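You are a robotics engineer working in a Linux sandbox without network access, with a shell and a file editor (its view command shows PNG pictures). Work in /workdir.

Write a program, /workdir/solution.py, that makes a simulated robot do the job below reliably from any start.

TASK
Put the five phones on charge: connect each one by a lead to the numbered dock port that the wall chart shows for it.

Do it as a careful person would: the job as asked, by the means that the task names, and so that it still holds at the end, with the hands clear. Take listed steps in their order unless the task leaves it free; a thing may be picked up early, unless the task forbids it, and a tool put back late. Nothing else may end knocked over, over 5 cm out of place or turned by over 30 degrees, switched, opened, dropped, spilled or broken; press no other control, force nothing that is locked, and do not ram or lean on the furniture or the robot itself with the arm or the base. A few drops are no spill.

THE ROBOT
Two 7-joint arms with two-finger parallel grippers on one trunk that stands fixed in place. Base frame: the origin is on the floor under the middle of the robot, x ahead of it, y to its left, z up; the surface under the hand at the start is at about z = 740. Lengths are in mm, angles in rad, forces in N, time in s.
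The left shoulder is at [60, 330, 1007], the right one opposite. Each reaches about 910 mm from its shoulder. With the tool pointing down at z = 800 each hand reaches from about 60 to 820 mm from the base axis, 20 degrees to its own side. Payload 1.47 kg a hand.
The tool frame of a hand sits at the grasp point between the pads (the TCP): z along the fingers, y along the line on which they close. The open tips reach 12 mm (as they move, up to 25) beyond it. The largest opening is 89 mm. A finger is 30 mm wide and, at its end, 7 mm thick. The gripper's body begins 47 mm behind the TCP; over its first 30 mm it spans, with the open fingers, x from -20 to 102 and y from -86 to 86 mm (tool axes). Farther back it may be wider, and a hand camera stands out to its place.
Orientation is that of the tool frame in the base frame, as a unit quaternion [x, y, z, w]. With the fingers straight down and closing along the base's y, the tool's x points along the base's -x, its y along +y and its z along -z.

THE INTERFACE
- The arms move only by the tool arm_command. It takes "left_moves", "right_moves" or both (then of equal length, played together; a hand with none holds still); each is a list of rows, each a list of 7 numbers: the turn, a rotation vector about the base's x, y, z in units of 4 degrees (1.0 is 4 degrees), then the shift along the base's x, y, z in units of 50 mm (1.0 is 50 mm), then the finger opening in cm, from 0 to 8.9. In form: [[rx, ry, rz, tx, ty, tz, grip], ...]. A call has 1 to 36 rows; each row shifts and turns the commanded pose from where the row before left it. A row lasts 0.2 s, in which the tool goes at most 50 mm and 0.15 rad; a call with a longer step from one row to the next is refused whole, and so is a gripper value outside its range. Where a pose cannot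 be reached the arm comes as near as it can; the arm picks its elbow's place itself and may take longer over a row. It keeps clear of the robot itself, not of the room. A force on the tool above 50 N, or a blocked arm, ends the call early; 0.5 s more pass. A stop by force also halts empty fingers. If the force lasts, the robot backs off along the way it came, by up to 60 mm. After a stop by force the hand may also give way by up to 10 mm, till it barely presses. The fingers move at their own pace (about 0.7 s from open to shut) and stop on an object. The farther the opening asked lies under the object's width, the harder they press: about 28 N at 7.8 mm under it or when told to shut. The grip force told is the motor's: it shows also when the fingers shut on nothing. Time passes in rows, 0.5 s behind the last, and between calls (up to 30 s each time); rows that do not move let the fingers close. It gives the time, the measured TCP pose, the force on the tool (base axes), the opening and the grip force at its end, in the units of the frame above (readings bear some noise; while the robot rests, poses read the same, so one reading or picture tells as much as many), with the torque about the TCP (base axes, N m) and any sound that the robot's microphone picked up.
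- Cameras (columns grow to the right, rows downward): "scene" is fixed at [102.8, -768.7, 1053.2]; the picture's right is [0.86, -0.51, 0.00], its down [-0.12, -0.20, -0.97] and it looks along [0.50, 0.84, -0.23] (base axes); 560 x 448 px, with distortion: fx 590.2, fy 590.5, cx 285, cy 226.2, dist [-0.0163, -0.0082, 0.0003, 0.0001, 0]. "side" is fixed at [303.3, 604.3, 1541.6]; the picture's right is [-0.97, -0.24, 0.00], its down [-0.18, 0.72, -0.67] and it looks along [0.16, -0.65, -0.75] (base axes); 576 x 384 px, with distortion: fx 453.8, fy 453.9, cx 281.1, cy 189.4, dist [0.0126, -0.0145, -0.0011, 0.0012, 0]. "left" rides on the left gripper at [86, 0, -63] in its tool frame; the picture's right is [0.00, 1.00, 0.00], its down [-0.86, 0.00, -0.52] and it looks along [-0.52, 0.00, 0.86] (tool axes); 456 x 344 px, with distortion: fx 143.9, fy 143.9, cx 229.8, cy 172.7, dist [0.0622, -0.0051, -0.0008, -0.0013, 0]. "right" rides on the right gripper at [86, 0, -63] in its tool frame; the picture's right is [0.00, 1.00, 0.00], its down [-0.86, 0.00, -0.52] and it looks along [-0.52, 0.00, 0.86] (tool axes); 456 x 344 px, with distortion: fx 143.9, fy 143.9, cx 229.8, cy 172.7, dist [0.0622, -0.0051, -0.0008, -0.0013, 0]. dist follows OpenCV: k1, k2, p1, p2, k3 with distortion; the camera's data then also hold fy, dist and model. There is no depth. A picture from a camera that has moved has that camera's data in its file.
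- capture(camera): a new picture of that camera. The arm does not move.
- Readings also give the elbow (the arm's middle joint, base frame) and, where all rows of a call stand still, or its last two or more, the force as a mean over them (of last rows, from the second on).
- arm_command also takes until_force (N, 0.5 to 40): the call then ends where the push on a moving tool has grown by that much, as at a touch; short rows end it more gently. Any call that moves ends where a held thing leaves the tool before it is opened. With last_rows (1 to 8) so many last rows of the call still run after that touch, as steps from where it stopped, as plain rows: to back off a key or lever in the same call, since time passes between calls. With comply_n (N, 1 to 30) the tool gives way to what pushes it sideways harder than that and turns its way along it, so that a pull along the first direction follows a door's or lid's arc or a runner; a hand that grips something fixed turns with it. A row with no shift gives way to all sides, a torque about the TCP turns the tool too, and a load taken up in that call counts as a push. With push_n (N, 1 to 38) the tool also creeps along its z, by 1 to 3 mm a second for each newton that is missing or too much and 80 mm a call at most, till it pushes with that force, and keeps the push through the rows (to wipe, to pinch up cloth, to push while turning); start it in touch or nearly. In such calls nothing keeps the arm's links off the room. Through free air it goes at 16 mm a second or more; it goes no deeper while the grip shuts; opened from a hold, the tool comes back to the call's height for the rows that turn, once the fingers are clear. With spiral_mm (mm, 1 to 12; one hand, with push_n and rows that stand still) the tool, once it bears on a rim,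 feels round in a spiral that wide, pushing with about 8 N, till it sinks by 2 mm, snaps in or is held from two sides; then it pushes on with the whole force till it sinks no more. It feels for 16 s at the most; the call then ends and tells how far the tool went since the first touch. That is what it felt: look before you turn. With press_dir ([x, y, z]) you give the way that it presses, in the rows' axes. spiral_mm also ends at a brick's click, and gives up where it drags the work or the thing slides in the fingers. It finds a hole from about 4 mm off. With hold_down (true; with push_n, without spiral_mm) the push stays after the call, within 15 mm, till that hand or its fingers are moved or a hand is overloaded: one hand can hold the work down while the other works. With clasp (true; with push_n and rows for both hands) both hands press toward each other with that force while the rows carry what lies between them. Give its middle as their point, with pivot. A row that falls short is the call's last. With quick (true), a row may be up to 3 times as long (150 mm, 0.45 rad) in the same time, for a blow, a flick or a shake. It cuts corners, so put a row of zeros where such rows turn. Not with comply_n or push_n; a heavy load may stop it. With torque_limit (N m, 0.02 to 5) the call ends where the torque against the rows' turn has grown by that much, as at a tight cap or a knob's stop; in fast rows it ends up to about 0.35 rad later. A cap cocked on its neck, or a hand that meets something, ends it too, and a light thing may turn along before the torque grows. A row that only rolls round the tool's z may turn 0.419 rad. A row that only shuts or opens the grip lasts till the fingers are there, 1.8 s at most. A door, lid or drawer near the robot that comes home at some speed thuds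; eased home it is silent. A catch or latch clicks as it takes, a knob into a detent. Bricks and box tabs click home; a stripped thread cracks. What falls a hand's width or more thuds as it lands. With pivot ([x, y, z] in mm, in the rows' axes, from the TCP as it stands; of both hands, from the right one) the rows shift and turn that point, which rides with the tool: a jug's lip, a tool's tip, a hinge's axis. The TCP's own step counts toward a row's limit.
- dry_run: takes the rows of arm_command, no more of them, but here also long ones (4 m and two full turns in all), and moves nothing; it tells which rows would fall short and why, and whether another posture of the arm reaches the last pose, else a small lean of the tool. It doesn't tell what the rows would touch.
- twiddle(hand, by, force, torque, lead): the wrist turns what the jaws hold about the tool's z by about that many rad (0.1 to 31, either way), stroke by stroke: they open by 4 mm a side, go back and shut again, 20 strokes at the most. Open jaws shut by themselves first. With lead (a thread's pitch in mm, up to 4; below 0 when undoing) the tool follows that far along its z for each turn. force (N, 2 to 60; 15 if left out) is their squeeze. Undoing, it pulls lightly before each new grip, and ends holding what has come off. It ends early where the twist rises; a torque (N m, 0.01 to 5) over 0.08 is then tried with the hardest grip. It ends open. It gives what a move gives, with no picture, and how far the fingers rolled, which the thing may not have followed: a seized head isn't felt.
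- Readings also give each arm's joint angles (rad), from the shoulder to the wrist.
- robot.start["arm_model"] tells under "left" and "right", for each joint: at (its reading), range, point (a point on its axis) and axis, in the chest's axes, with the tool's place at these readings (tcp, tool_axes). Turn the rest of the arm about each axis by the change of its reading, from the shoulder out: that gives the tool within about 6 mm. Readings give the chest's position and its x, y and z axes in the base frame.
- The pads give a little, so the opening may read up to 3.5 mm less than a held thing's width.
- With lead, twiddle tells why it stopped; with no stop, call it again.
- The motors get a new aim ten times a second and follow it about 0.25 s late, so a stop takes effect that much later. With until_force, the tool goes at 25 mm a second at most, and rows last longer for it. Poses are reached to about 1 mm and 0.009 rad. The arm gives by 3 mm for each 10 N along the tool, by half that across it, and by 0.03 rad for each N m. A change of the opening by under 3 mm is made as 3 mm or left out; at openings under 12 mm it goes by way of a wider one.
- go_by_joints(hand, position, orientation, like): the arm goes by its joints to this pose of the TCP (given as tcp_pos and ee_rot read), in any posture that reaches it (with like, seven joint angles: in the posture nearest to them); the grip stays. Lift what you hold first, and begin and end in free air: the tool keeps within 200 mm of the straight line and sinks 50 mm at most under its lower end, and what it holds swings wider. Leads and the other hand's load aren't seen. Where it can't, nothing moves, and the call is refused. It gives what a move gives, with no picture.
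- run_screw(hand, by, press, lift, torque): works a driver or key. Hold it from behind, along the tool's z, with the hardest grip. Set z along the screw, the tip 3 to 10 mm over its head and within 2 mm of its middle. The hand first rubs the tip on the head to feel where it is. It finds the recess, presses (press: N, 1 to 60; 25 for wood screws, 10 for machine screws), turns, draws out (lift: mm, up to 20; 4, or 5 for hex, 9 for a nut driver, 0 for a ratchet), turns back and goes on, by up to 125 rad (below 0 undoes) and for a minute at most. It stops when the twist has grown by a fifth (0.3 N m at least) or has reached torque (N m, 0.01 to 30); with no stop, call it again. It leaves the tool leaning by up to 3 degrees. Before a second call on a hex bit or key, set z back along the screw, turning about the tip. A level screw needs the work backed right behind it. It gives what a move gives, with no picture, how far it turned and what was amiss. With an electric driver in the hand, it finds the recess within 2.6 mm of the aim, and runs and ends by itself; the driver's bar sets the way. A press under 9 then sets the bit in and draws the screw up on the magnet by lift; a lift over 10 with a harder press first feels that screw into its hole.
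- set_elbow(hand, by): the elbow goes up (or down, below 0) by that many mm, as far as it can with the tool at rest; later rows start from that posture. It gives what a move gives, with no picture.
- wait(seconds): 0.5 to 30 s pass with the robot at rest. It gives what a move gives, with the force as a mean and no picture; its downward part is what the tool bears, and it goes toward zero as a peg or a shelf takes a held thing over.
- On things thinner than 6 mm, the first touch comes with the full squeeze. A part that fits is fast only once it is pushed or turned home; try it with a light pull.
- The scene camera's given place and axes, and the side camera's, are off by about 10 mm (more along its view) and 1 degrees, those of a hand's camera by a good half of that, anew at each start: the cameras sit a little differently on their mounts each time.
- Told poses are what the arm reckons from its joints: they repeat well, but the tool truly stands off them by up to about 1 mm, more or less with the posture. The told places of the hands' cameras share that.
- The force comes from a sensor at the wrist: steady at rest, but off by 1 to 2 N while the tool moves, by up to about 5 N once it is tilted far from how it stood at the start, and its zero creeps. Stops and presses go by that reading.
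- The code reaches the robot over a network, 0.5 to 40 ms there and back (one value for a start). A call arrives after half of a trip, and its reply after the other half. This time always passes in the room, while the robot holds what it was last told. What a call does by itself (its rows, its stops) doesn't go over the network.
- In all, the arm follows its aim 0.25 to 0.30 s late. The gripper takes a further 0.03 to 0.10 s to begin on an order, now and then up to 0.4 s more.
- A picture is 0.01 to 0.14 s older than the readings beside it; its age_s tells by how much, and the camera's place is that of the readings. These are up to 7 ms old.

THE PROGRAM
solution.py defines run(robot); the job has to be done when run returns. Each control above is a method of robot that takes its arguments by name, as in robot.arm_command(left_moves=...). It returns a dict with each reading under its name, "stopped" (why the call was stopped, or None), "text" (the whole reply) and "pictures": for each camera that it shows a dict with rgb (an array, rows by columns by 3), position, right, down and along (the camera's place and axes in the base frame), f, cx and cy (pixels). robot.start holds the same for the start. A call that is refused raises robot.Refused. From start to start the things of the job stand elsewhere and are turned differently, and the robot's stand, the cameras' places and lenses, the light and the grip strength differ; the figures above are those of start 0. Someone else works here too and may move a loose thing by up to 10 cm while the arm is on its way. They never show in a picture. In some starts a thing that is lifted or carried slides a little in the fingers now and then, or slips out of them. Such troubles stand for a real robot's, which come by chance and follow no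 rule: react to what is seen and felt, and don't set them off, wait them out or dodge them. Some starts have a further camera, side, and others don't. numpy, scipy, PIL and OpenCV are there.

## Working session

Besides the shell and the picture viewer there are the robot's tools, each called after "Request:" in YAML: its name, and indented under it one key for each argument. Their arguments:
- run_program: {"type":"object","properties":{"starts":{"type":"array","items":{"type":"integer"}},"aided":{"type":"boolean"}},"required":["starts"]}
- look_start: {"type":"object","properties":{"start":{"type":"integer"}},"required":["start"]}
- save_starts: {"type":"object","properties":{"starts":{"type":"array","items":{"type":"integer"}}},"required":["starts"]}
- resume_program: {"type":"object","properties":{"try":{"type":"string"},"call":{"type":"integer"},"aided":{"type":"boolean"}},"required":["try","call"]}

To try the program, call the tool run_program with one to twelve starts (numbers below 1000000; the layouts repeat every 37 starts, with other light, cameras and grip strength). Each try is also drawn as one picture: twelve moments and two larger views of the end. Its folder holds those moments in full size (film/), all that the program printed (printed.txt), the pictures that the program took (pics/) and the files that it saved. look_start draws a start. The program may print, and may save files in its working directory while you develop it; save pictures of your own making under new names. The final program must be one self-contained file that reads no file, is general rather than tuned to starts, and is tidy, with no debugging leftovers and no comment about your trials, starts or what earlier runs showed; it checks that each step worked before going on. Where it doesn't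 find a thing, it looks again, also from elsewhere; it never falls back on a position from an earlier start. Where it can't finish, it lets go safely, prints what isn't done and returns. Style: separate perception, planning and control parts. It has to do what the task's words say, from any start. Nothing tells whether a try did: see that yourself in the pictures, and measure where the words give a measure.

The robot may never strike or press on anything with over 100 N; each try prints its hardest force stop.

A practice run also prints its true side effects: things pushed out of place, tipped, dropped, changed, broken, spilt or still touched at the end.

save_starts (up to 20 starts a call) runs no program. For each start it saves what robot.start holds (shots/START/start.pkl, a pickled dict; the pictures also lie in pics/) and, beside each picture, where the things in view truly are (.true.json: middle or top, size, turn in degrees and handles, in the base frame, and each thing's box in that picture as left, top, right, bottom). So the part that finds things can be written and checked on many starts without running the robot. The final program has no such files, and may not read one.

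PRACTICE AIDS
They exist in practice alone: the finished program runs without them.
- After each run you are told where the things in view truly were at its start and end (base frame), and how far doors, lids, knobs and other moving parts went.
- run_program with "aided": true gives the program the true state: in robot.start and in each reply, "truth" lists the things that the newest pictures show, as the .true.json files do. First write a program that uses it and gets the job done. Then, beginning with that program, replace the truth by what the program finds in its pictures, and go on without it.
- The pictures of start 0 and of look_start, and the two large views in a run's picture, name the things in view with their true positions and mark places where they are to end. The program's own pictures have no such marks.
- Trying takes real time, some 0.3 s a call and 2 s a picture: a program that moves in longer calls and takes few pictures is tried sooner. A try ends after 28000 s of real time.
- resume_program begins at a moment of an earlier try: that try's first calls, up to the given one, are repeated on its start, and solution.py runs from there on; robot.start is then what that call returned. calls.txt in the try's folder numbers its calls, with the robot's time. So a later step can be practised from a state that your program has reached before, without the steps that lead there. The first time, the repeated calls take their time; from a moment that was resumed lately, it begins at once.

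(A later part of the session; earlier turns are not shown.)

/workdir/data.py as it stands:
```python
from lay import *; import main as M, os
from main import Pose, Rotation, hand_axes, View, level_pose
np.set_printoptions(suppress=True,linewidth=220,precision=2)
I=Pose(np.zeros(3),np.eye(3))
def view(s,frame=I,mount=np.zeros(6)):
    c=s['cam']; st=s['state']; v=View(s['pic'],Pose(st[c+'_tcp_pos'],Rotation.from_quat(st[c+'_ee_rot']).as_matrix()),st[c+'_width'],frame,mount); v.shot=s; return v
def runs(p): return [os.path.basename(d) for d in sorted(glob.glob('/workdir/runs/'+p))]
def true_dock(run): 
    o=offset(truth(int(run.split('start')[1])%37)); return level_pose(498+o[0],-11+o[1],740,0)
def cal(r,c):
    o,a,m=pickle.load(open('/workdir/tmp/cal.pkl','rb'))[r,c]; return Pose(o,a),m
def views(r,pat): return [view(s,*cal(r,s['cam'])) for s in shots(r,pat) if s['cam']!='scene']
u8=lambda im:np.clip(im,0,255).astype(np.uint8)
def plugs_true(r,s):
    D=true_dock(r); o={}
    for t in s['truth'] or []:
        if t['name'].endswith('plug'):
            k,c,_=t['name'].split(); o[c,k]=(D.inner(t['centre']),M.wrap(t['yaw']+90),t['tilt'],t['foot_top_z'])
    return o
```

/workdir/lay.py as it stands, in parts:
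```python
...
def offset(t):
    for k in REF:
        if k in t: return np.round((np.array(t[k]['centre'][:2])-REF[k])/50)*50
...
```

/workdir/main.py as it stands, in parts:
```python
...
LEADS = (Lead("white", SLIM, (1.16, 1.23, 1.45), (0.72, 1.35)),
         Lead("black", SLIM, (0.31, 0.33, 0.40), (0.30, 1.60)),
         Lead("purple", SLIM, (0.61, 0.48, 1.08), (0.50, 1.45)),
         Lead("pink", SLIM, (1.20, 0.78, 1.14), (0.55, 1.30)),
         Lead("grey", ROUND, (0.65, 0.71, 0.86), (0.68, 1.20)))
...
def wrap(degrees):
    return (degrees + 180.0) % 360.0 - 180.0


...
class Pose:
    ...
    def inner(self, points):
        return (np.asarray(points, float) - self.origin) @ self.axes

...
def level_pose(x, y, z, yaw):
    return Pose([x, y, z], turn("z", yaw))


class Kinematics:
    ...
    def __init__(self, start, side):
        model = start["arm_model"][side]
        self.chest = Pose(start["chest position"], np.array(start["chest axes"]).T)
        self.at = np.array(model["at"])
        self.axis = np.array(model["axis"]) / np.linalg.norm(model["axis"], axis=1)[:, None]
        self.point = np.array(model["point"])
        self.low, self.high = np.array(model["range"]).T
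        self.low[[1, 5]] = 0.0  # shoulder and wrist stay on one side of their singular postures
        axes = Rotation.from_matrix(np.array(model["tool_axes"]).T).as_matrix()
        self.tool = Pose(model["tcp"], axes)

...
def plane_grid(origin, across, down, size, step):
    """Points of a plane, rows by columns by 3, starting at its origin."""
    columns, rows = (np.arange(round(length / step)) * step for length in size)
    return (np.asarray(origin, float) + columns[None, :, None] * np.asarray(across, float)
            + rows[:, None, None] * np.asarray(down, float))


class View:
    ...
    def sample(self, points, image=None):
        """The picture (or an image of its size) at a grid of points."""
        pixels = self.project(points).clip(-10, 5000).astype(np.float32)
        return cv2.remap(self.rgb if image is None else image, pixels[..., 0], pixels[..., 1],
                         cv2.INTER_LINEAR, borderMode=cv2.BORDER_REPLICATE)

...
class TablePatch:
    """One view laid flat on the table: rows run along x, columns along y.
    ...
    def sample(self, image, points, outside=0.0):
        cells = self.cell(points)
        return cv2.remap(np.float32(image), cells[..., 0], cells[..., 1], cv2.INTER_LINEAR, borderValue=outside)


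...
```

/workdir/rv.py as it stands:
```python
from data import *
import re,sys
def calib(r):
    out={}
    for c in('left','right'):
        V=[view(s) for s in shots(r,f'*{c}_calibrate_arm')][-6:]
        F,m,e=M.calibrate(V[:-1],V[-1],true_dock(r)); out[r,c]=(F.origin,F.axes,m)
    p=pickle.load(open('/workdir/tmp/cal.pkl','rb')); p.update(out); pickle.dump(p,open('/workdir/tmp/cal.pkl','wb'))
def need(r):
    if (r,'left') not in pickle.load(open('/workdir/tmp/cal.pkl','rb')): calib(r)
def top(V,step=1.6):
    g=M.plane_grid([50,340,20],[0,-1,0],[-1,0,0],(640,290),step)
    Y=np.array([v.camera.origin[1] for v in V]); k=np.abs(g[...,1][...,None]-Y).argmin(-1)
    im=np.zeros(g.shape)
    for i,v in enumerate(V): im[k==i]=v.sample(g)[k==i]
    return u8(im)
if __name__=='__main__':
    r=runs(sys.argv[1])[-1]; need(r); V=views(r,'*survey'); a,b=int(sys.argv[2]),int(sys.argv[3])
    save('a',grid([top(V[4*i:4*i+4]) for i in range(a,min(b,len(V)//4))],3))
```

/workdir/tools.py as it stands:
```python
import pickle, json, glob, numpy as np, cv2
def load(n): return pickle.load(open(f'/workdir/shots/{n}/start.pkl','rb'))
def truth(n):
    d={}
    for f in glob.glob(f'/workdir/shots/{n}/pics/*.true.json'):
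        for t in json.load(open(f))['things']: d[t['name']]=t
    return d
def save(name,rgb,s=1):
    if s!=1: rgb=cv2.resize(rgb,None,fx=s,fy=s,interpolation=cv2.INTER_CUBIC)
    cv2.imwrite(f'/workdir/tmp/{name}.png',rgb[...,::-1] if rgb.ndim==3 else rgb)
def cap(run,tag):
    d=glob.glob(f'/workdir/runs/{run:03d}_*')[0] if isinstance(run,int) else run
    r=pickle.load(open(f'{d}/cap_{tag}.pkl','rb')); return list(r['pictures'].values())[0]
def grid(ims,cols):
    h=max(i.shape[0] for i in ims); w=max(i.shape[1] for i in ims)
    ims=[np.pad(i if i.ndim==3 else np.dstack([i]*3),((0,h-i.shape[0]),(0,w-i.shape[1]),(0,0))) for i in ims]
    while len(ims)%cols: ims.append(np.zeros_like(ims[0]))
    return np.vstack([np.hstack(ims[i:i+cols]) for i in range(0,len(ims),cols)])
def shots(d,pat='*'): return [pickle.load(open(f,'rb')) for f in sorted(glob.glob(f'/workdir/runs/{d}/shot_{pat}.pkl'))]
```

View /workdir/runs/016_start24/film.png

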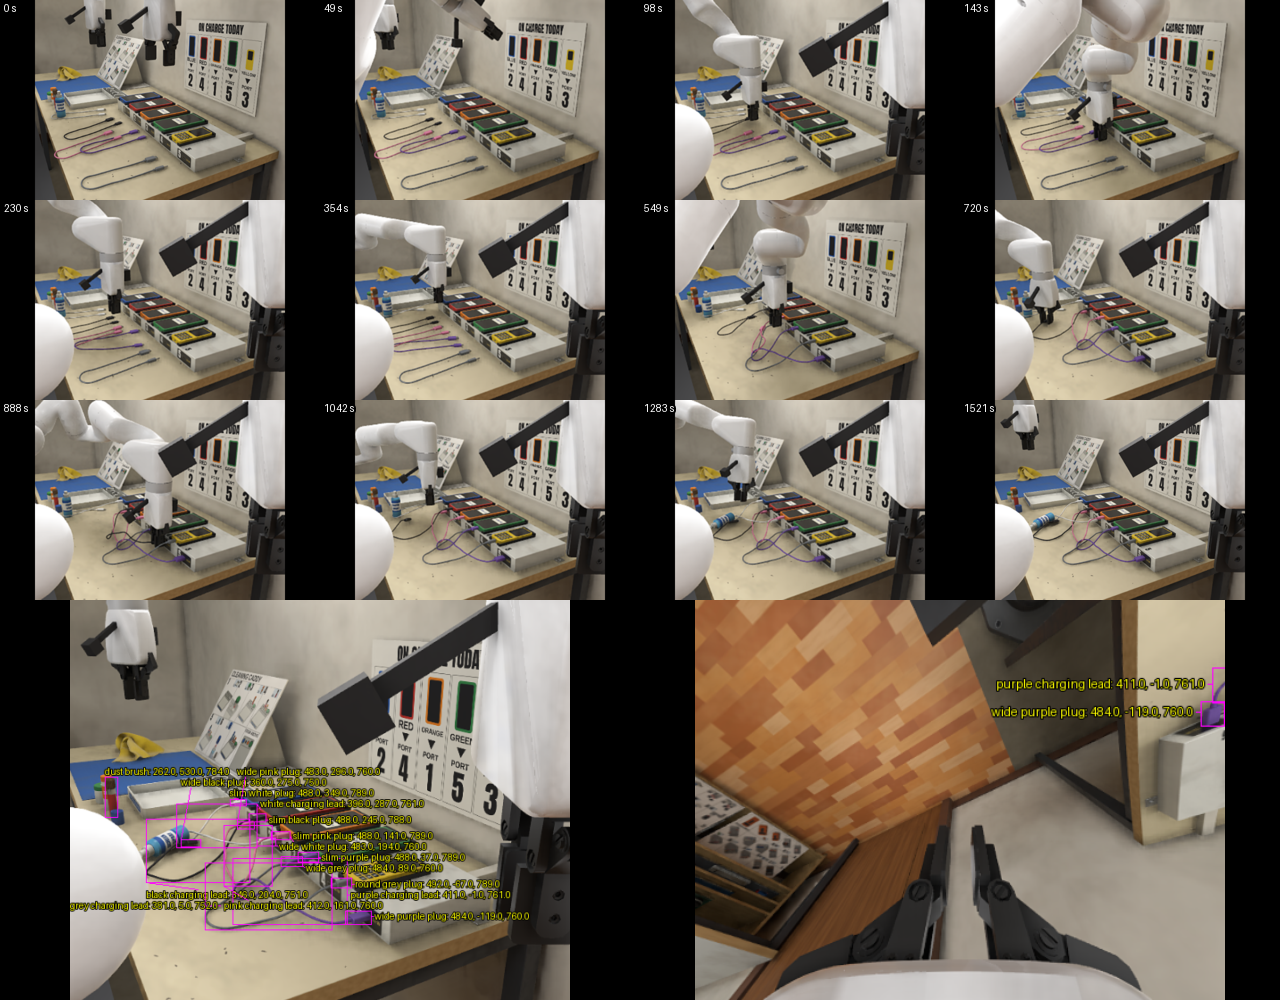

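```bash
cd /workdir && cat > t_seq.py <<'EOF'
from rv import *
r=sys.argv[1]; need(r); ims=[]
cx,cy=[float(a) for a in sys.argv[2].split(',')]
for n in sys.argv[3:]:
    v,=views(r,f'{int(n):03d}_*')
    g=M.plane_grid([cx+150,cy+160,4],[0,-1,0],[-1,0,0],(320,300),0.8)
    im=u8(v.sample(g)); im=np.ascontiguousarray(im); cv2.putText(im,n,(4,16),0,.6,(255,0,0),2); ims.append(im)
save('a',grid(ims,3))
EOF
grep -n "shot\|^TASK" runs/016_start21/log.txt | sed -n '16,100p' | cut -c1-70 | paste -sd' ' | sed 's/ \+/ /g; s/[0-9]*: #[0-9]* //g' | cut -c1-2500; cat lay.py | head -30
```

```text
shot 16 right survey shot 17 right survey shot 18 left survey shot 19 left survey 52:TASK white lead's wide plug into port 2 spread shot 20 left inspect 68:TASK black lead's wide plug into port 4 spread shot 21 left inspect 84:TASK white lead's slim plug into phone 1 from the left spread shot 22 left inspect 100:TASK black lead's slim plug into phone 2 from the left spread shot 23 left inspect 116:TASK purple lead's wide plug into port 1 spread shot 24 left inspect 132:TASK purple lead's slim plug into phone 3 from the left spread shot 25 left inspect 148:TASK pink lead's wide plug into port 5 spread shot 26 right inspect 167:TASK pink lead's slim plug into phone 4 from the left spread shot 27 right inspect 183:TASK grey lead's wide plug into port 3 spread shot 28 right inspect 199:TASK grey lead's round plug into phone 5 from the left spread shot 29 right inspect shot 30 right survey shot 31 right survey shot 32 left survey shot 33 left survey 226:TASK white lead's slim plug into phone 1 from the left None shot 34 left inspect shot 35 left pre 249:TASK black lead's slim plug into phone 2 from the left None shot 36 left inspect shot 37 left pre 273:TASK purple lead's slim plug into phone 3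 from the left None shot 38 left inspect shot 39 left pre 297:TASK pink lead's slim plug into phone 4 from the left None shot 40 right inspect shot 41 right pre 324:TASK grey lead's round plug into phone 5 from the left None shot 42 right inspect shot 43 right pre 351:TASK pink lead's wide plug into port 5 None shot 44 right inspect shot 45 right pre 383:TASK grey lead's wide plug into port 3 None shot 46 right inspect 400:TASK grey lead's wide plug into port 3 None shot 47 right inspect shot 48 right pre 426:TASK black lead's wide plug into port 4 [-165. 208. 0.] shot 49 left inspect 445:TASK purple lead's wide plug into port 1 None shot 50 left inspect shot 51 left pre 469:TASK black lead's wide plug into port 4 None shot 52 left inspect shot 53 left inspect shot 54 left pre shot 55 left look_at_joint shot 56 left look_at_joint shot 57 left look_at_joint shot 58 left look_at_joint shot 59 left look_at_joint shot 60 left look_at_joint shot 61 left look_at_joint shot 62 right look_at_joint shot 63 right look_at_joint shot 64 right look_at_joint shot 65 right look_at_joint shot 66 right survey shot 67 right survey shot 68 left survey shot 69 left survey 556:TASK white lead's slim plug into phone 1 from the left None shot 70 left inspect 574:TASK white lead's slim plug into
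from tools import *
REF={'yellow cased phone':(560,-167),'red cased phone':(582,145),'blue cased phone':(582,249),'screen spray':(262,317),'green cased phone':(582,-63),'orange cased phone':(582,41)}
def offset(t):
    for k in REF:
        if k in t: return np.round((np.array(t[k]['centre'][:2])-REF[k])/50)*50
COL={'white':(200,200,200),'black':(0,0,0),'purple':(130,50,190),'pink':(255,110,160),'grey':(110,110,110)}
```

```bash
cd /workdir && python t_seq.py 016_start21 -140,200 20 21 22 23 34 49 50 52 53
```

```text
(no output)
```

View /workdir/tmp/a.png

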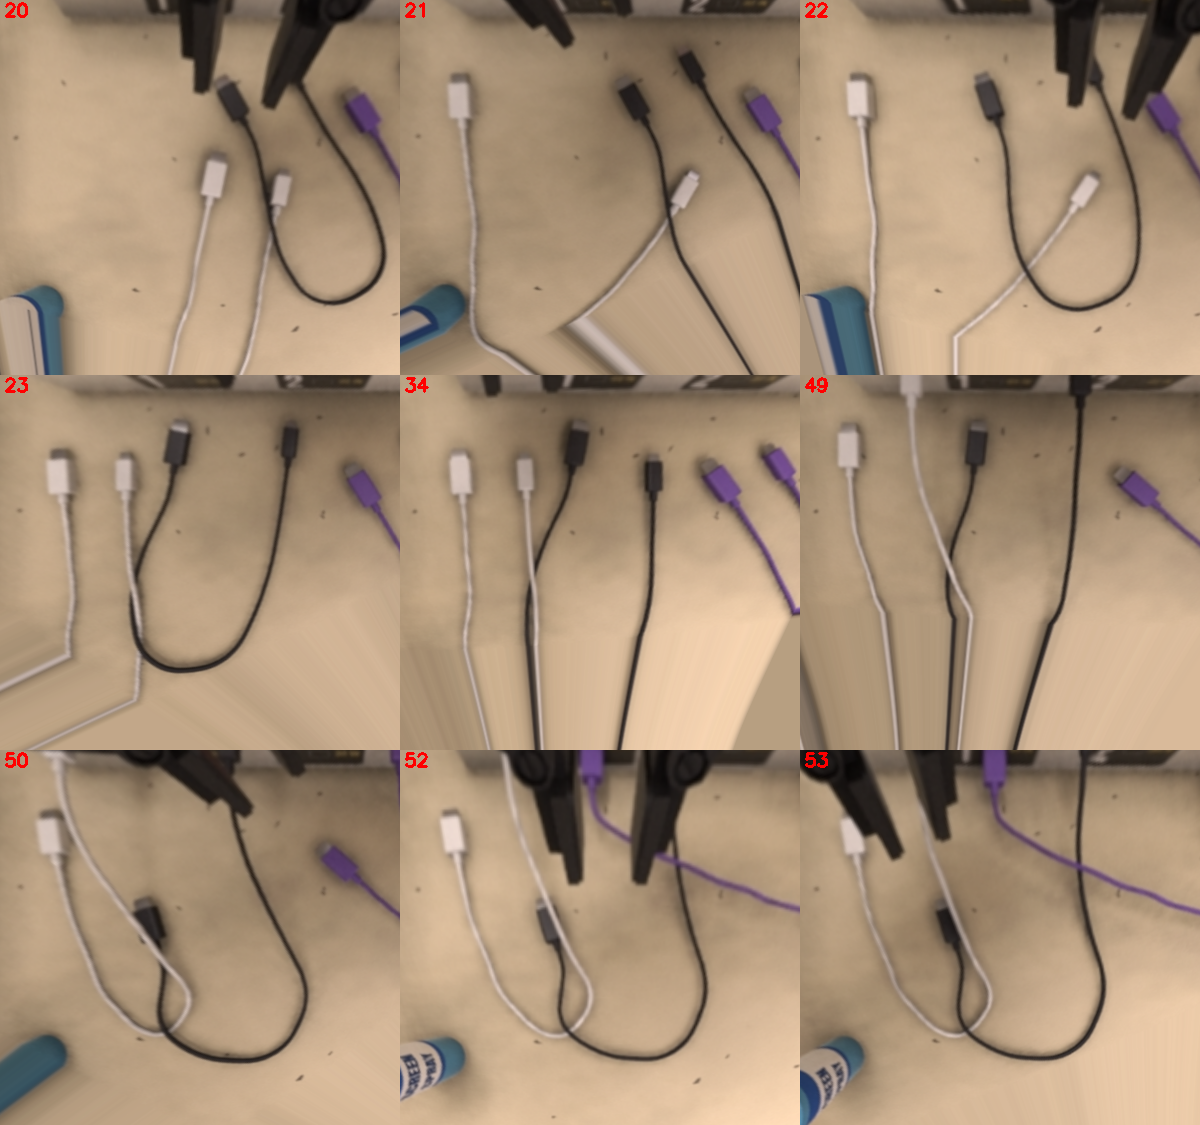

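```bash
cd /workdir && cat t_ev.py && cat > t_tk.py <<'EOF'
from rv import *
ims=[]
for a in sys.argv[1:]:
    r,n,cx,cy=a.split(','); r=runs(r)[-1]; need(r); cx,cy=float(cx),float(cy)
    v,=views(r,f'{int(n):03d}_*')
    p=M.TablePatch(v,(cx-100,cy-100),(cx+100,cy+100),0.5)
    f=lambda x:np.ascontiguousarray(x[::-1,::-1])
    ims+= [f(u8(p.colour*150)), f(u8(np.dstack([p.taken*255,p.taken*255,(~p.known)*200]))), f(u8(np.dstack([(p.evidence[M.LEADS[i]]+1)*127 for i in (0,1,4)])))]
save('a',grid(ims,3))
EOF
python t_tk.py 016_start21,53,-130,240 016_start21,52,-130,240 016_start21,34,-100,240
```

```text
from rv import *
r=runs(sys.argv[1])[-1]; need(r); L={l.name:l for l in M.LEADS}; ims=[]
for a in sys.argv[2:]:
    n,c=a.split(':'); v=views(r,f'{int(n):03d}*')[0]; lead=L[c]
    ctr=v.hand.outer([60,0,0])
    P=M.TablePatch(v,(-280,ctr[1]-150),(0,ctr[1]+150),.8)
    im=u8(P.colour*128); im[~P.known]//=2
    ev=u8(np.dstack([P.evidence[lead]*120+128]*3))
    for fits in M.find_plugs(P,lead,[(M.WIDE,False),(lead.phone_plug,False)]): print(a,[(p.kind.name,p.centre[:2].round(),round(p.yaw),round(p.fit,2),round(p.support)) for p in fits])
    ims+=[im[::-1,::-1],ev[::-1,::-1]]
save('a',grid(ims,4))
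```

View /workdir/tmp/a.png

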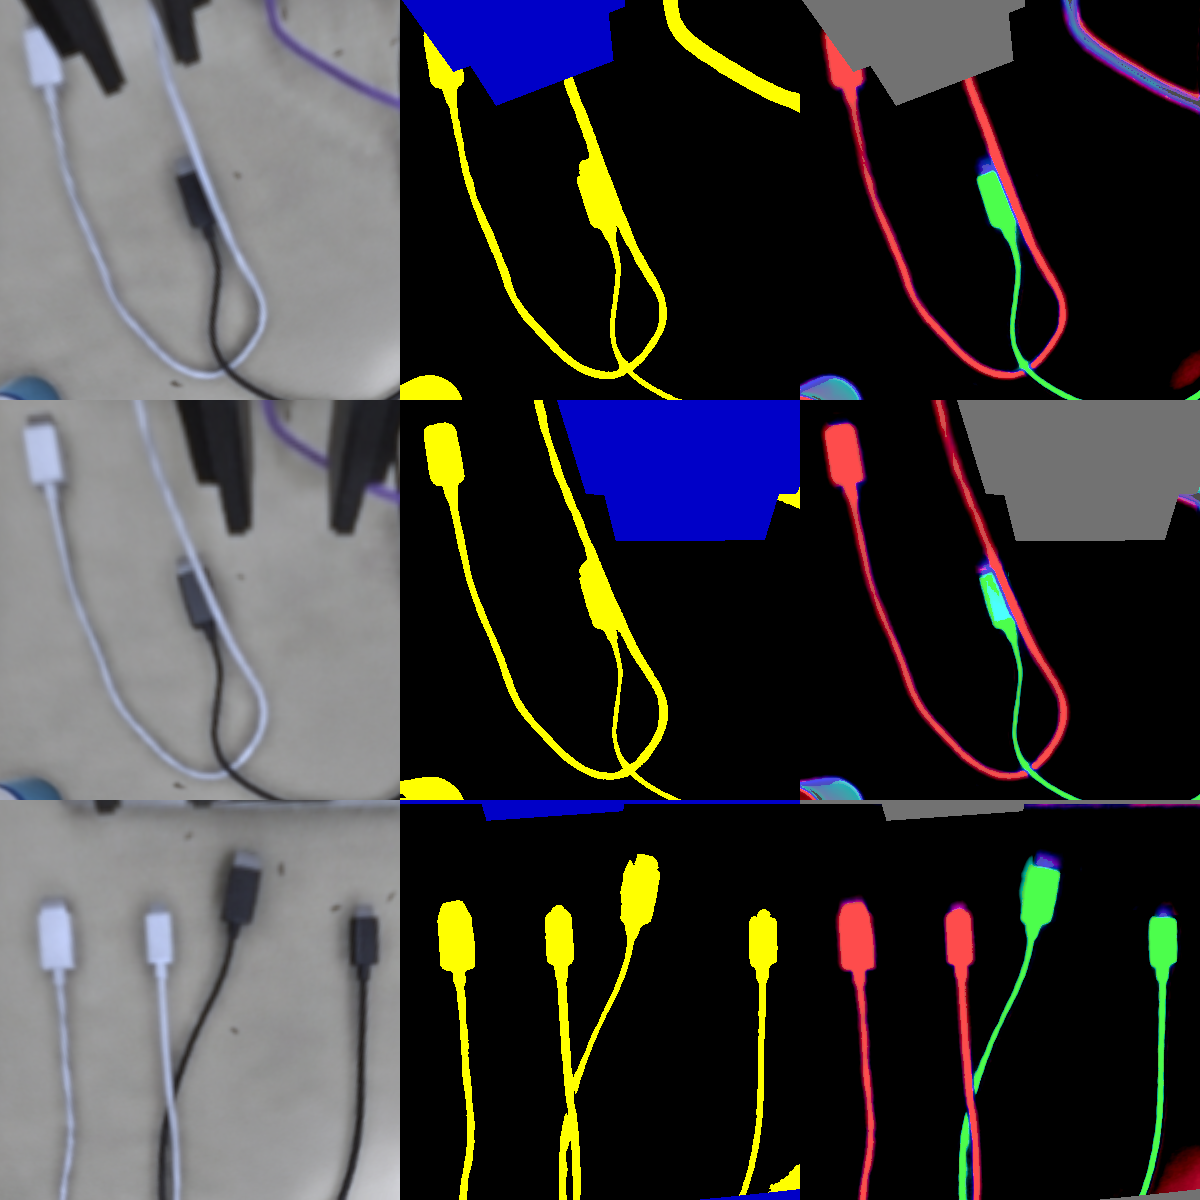

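```bash
cd /workdir && python - <<'EOF'
from rv import *
r='016_start24'; D=true_dock(r); last=None
for f in sorted(glob.glob(f'runs/{r}/shot_*.pkl')):
    s=pickle.load(open(f,'rb'))
    for t in s['truth'] or []:
        if t['name']=='screen spray':
            k=(np.round(D.inner(t['centre'])).tolist(),t['tilt'])
            if k!=last: print(os.path.basename(f),k); last=k
EOF
grep -n "shot 7[0-9]\|shot 8[0-9]\|^TASK\|GRIP\|RELAY" runs/016_start24/log.txt | tail -42 | head -24 | cut -c1-120; grep -n "shot\|^TASK\|^INSP" runs/016_start26/log.txt | sed -n '45,85p' | cut -c1-130
```

```text
shot_054_left_inspect.pkl ([-212.0, 315.0, 53.0], 0)
shot_073_left_inspect.pkl ([-153.0, 243.0, 55.0], 18)
shot_078_left_inspect.pkl ([-188.0, 188.0, 18.0], 93)
394:TASK grey lead's wide plug into port 3 None
403:GRIP grey lead's wide plug into port 3 rest 1.3 width 15.9 crowding 6 run 0.0
421:TASK black lead's wide plug into port 4 [-165.  208.    0.]
433:RELAY to [-165.  208.    0.]   rest 1.2 width 15.9 crowding 0 run 0.0
440:TASK pink lead's wide plug into port 1 None
449:GRIP pink lead's wide plug into port 1 rest 1.4 width 15.9 crowding 0 run 0.0
464:TASK black lead's wide plug into port 4 None
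473:GRIP black lead's wide plug into port 4 rest 1.3 width 15.9 crowding 0 run 0.0
495:TASK black lead's wide plug into port 4 None
507:GRIP black lead's wide plug into port 4 rest 1.1 width 16.5 crowding 0 run 0.0
573:TASK black lead's wide plug into port 4 None
585:GRIP black lead's wide plug into port 4 rest 1.2 width 16.5 crowding 0 run 0.0
675:   #567 shot 70 right survey
677:TASK white lead's wide plug into port 2 None
682:   #572 shot 71 left inspect
689:GRIP white lead's wide plug into port 2 rest 1.3 width 15.9 crowding 0 run 0.0
692:   #580 shot 72 left pre
705:TASK black lead's wide plug into port 4 None
707:   #591 shot 73 left inspect
711:GRIP black lead's wide plug into port 4 rest 37.8 width 21.9 crowding 0 run -12.0
715:   #597 shot 74 left survey
717:   #599 shot 75 left survey
722:   #604 shot 76 right survey
724:   #606 shot 77 right survey
197:   #161 shot 29 right survey
199:   #163 shot 30 right survey
204:   #168 shot 31 left survey
206:   #170 shot 32 left survey
208:TASK purple lead's wide plug into port 4 spread
210:   #172 shot 33 left inspect
211:INSPECT True [-90.3 192.8] 20  0.83 err [0.2 1. ] 0 [740.0, 749.0]
224:TASK black lead's wide plug into port 1 spread
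226:   #184 shot 34 left inspect
227:INSPECT True [-118.2   27.5] -38  0.89 err [0.3 0.7] -1 [740.0, 749.0]
240:   #196 shot 35 left survey
242:   #198 shot 36 left survey
247:   #203 shot 37 right survey
249:   #205 shot 38 right survey
251:TASK black lead's slim plug into phone 3 from the left spread
256:   #210 shot 39 left inspect
257:INSPECT False [-77.3 102.1] -8  0.89 err [18.1 -0.8] -3 [740.0, 748.0]
259:   #212 shot 40 left survey
261:   #214 shot 41 left survey
266:   #219 shot 42 right survey
268:   #221 shot 43 right survey
270:TASK white lead's slim plug into phone 1 from the left None
275:   #226 shot 44 left inspect
276:INSPECT True [-71.1 259.4] 0  0.9 err [0.7 1.4] 0 [740.0, 748.0]
284:   #233 shot 45 left pre
299:TASK purple lead's slim plug into phone 2 from the left None
301:   #246 shot 46 left inspect
302:INSPECT True [-70.4 156.1] 21  0.8 err [0.2 0.6] -1 [740.0, 748.0]
310:   #253 shot 47 left pre
323:TASK black lead's slim plug into phone 3 from the left None
325:   #264 shot 48 left inspect
326:INSPECT False [-77.8 102.4] 0  0.85 err [18.3 -3.7] -8 [740.0, 748.0]
328:   #266 shot 49 left survey
330:   #268 shot 50 left survey
335:   #273 shot 51 right survey
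337:   #275 shot 52 right survey
339:TASK black lead's slim plug into phone 3 from the left None
344:   #280 shot 53 left inspect
345:INSPECT False [-77.8 100.7] -4  0.85 err [18.4 -0.6] -4 [740.0, 748.0]
347:   #282 shot 54 left survey
349:   #284 shot 55 left survey
```

```bash
cd /workdir && python t_seq.py 016_start26 -130,90 20 22 23 24 34 35 39 48 53 && cp tmp/a.png tmp/b.png && python t_seq.py 016_start24 -140,200 51 52 54 59 65 71 73 74 78
```

```text
(no output)
```

View /workdir/tmp/b.png

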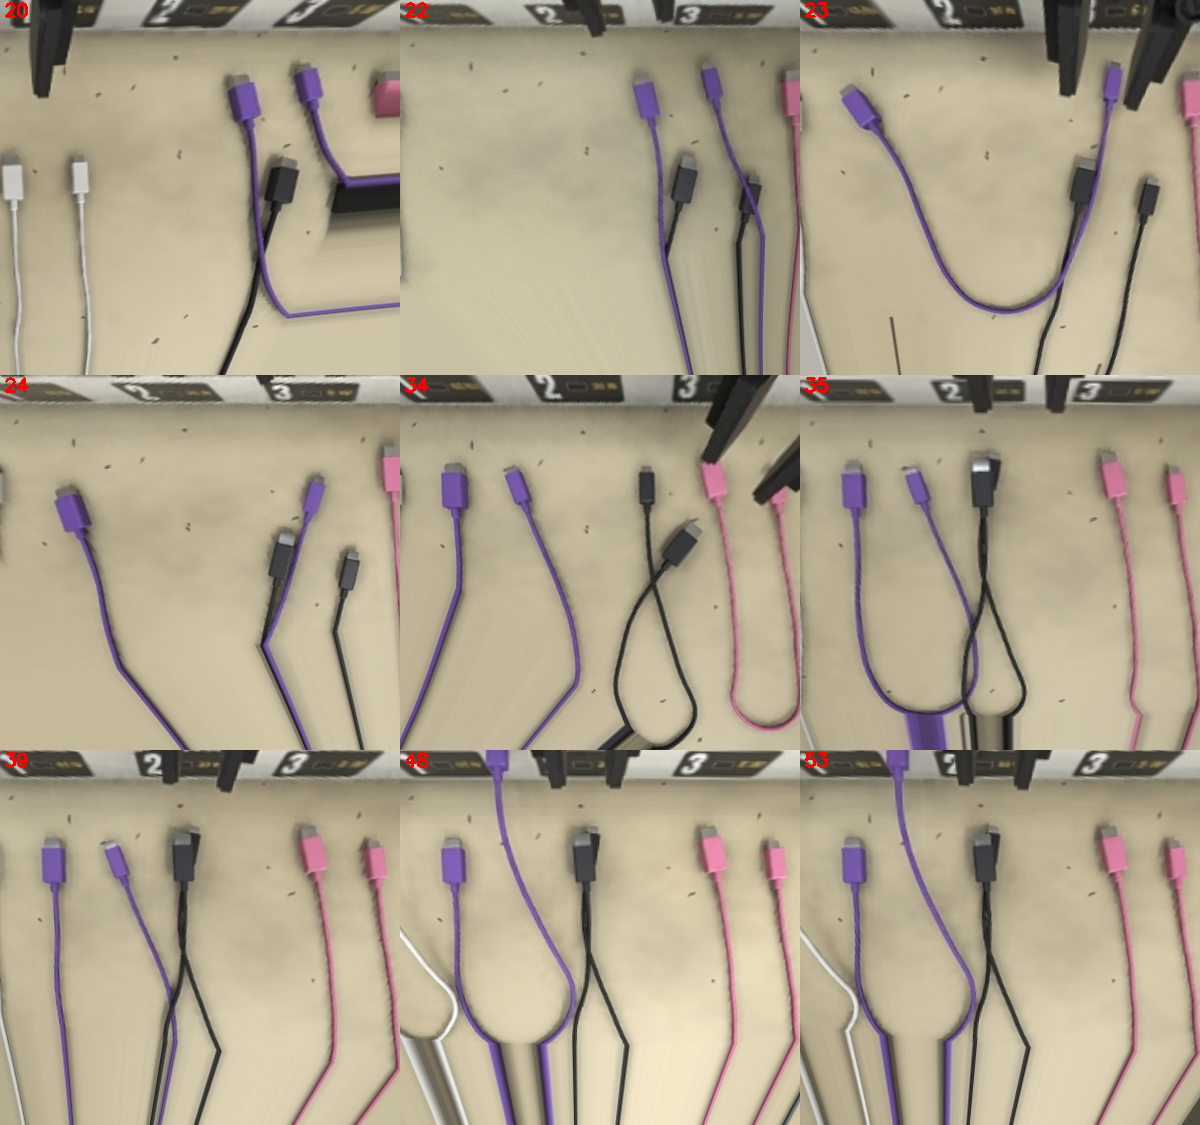

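View /workdir/tmp/a.png

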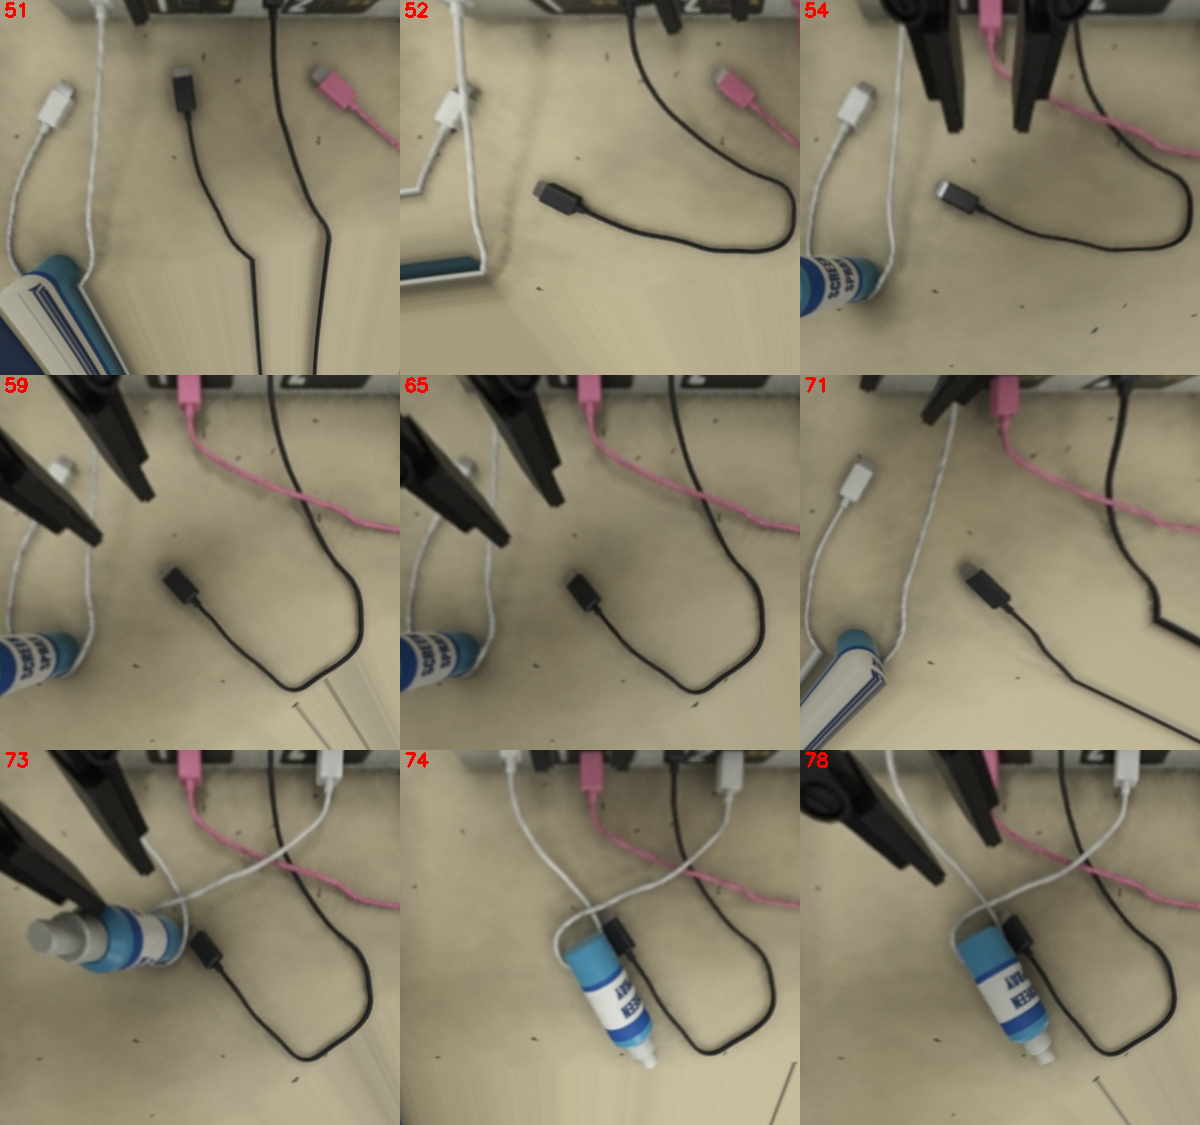

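```bash
cd /workdir && cat tools.py | head -40; ls shots | head -50 | paste -sd' '; ls shots/24 shots/24/pics; python - <<'EOF'
from data import *
for n in range(37):
    t=truth(n); o=offset(t); D=np.array([498+o[0],-11+o[1]])
    P=[]
    for k in ('wide','slim'):
        p=t[f'{k} white plug']; y=M.wrap(p['yaw']+90); y=y if abs(y)<90 else M.wrap(y+180)
        P.append(M.level_pose(*(np.array(p['centre'][:2])-D),0,y))
    b=np.r_[np.array(t['screen spray']['centre'][:2])-D,0] if 'screen spray' in t else np.array([-236,328,0])
    print(n,D,'screen spray' in t,b[:2],P[0].inner(b)[:2].round(),P[1].inner(b)[:2].round(), 'INSIDE' if P[0].inner(b)[1]<10 and P[1].inner(b)[1]>-10 and P[0].inner(b)[0]>-235 else 'LEFTOF' if P[1].inner(b)[1]<=-10 else '')
EOF
```

```text
import pickle, json, glob, numpy as np, cv2
def load(n): return pickle.load(open(f'/workdir/shots/{n}/start.pkl','rb'))
def truth(n):
    d={}
    for f in glob.glob(f'/workdir/shots/{n}/pics/*.true.json'):
        for t in json.load(open(f))['things']: d[t['name']]=t
    return d
def save(name,rgb,s=1):
    if s!=1: rgb=cv2.resize(rgb,None,fx=s,fy=s,interpolation=cv2.INTER_CUBIC)
    cv2.imwrite(f'/workdir/tmp/{name}.png',rgb[...,::-1] if rgb.ndim==3 else rgb)
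def cap(run,tag):
    d=glob.glob(f'/workdir/runs/{run:03d}_*')[0] if isinstance(run,int) else run
    r=pickle.load(open(f'{d}/cap_{tag}.pkl','rb')); return list(r['pictures'].values())[0]
def grid(ims,cols):
    h=max(i.shape[0] for i in ims); w=max(i.shape[1] for i in ims)
    ims=[np.pad(i if i.ndim==3 else np.dstack([i]*3),((0,h-i.shape[0]),(0,w-i.shape[1]),(0,0))) for i in ims]
    while len(ims)%cols: ims.append(np.zeros_like(ims[0]))
    return np.vstack([np.hstack(ims[i:i+cols]) for i in range(0,len(ims),cols)])
def shots(d,pat='*'): return [pickle.load(open(f,'rb')) for f in sorted(glob.glob(f'/workdir/runs/{d}/shot_{pat}.pkl'))]
0 1 10 11 12 13 14 15 16 17 18 19 2 20 21 22 23 24 25 26 27 28 29 3 30 31 32 33 34 35 36 4 5 6 7 8 9
shots/24:
pics
start.pkl

shots/24/pics:
000_left.json
000_left.png
000_left.true.json
000_right.json
000_right.png
000_right.true.json
000_scene.json
000_scene.png
000_scene.true.json
000_side.json
000_side.png
000_side.true.json
0 [498. -11.] False [-236  328] [-156.   61.] [-175.   78.] 
1 [548.  89.] False [-236  328] [-145.   60.] [-145.  114.] 
2 [ 498. -111.] False [-236  328] [-142.   97.] [-139.  141.] 
3 [498. -11.] False [-236  328] [-96.  69.] [-125.  119.] 
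4 [548.  39.] True [-236.  328.] [-174.  -70.] [-174.  -16.] LEFTOF
5 [548. -11.] True [-236.  328.] [-92. 113.] [-95. 167.] 
6 [498. -11.] False [-236  328] [-153.   80.] [-153.  134.] 
7 [498. -11.] False [-236  328] [-176.   53.] [-175.  107.] 
8 [548.  39.] False [-236  328] [-140.   95.] [-141.  149.] 
9 [598. -11.] True [-236.  328.] [-172.   58.] [-172.  112.] 
10 [598. -61.] True [-236.  328.] [-103.  124.] [-102.  173.] 
11 [498. -11.] False [-236  328] [-131.    6.] [-131.   59.] INSIDE
12 [498.  39.] False [-236  328] [-133.   22.] [-133.   77.] 
13 [598. -61.] True [-236.  328.] [-176.   22.] [-176.   75.] 
14 [ 598. -111.] False [-236  328] [-143.   60.] [-144.  114.] 
15 [498.  39.] False [-236  328] [-187.   79.] [-187.  133.] 
16 [498. -11.] False [-236  328] [-147.   -1.] [-179.   72.] INSIDE
17 [498. -11.] False [-236  328] [-158.    7.] [-158.   61.] INSIDE
18 [498. -11.] False [-236  328] [-174.  -11.] [-175.   44.] INSIDE
19 [548.  39.] True [-236.  328.] [-135.   70.] [-135.  125.] 
20 [498. -11.] False [-236  328] [-106.   95.] [-107.  149.] 
21 [598.  39.] False [-236  328] [-130.  115.] [-130.  169.] 
22 [498.  39.] False [-236  328] [-126.    9.] [-126.   62.] INSIDE
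23 [548. -61.] True [-236.  328.] [-117.   59.] [-117.  114.] 
24 [498.  89.] False [-236  328] [-158.  -25.] [-158.   30.] INSIDE
25 [498. -61.] False [-236  328] [-180.  -76.] [-180.  -22.] LEFTOF
26 [ 498. -111.] False [-236  328] [-105.   94.] [-105.  148.] 
27 [548. -11.] False [-236  328] [-68. 147.] [-65. 201.] 
28 [498. -11.] False [-236  328] [-119.  103.] [-102.  177.] 
29 [498. -11.] False [-236  328] [-152.   50.] [-153.  104.] 
30 [498. -11.] False [-236  328] [-171.  -44.] [-170.   11.] INSIDE
31 [498. -61.] False [-236  328] [-44. 104.] [-44. 157.] 
32 [548.  89.] False [-236  328] [-192.  -33.] [-191.   21.] INSIDE
33 [498. -11.] False [-236  328] [-143.  -42.] [-144.   13.] INSIDE
34 [498. -11.] False [-236  328] [-184.  -36.] [-184.   19.] INSIDE
35 [498.  89.] False [-236  328] [-125.   70.] [-126.  124.] 
36 [498. -61.] False [-236  328] [-72. 103.] [-83. 152.] 
```

```bash
cd /workdir && python - <<'EOF'
from data import *
ims=[]
for n in (4,11,13,16,17,18,22,24,25,30,32,33,34,12):
    t=truth(n); o=offset(t); D=np.array([498+o[0],-11+o[1],740]); s=load(n)
    for c in ('side','scene'):
        if c in s['pictures']: break
    p=s['pictures'][c]; R=np.array([p['right'],p['down'],p['along']]); q=R@(D+[-190,325,20]-np.array(p['position'])); u,v=q[:2]/q[2]*p['f']+[p['cx'],p['cy']]
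    h=135*p['f']/q[2]; k=150/h
    im=cv2.warpAffine(p['rgb'],np.array([[k,0,150-k*u],[0,k,150-k*v]]),(300,300),flags=cv2.INTER_CUBIC); cv2.putText(im,f'{n} {c}',(4,16),0,.6,(255,0,0),2); ims.append(im)
save('a',grid(ims,5))
EOF
```

```text
(no output)
```

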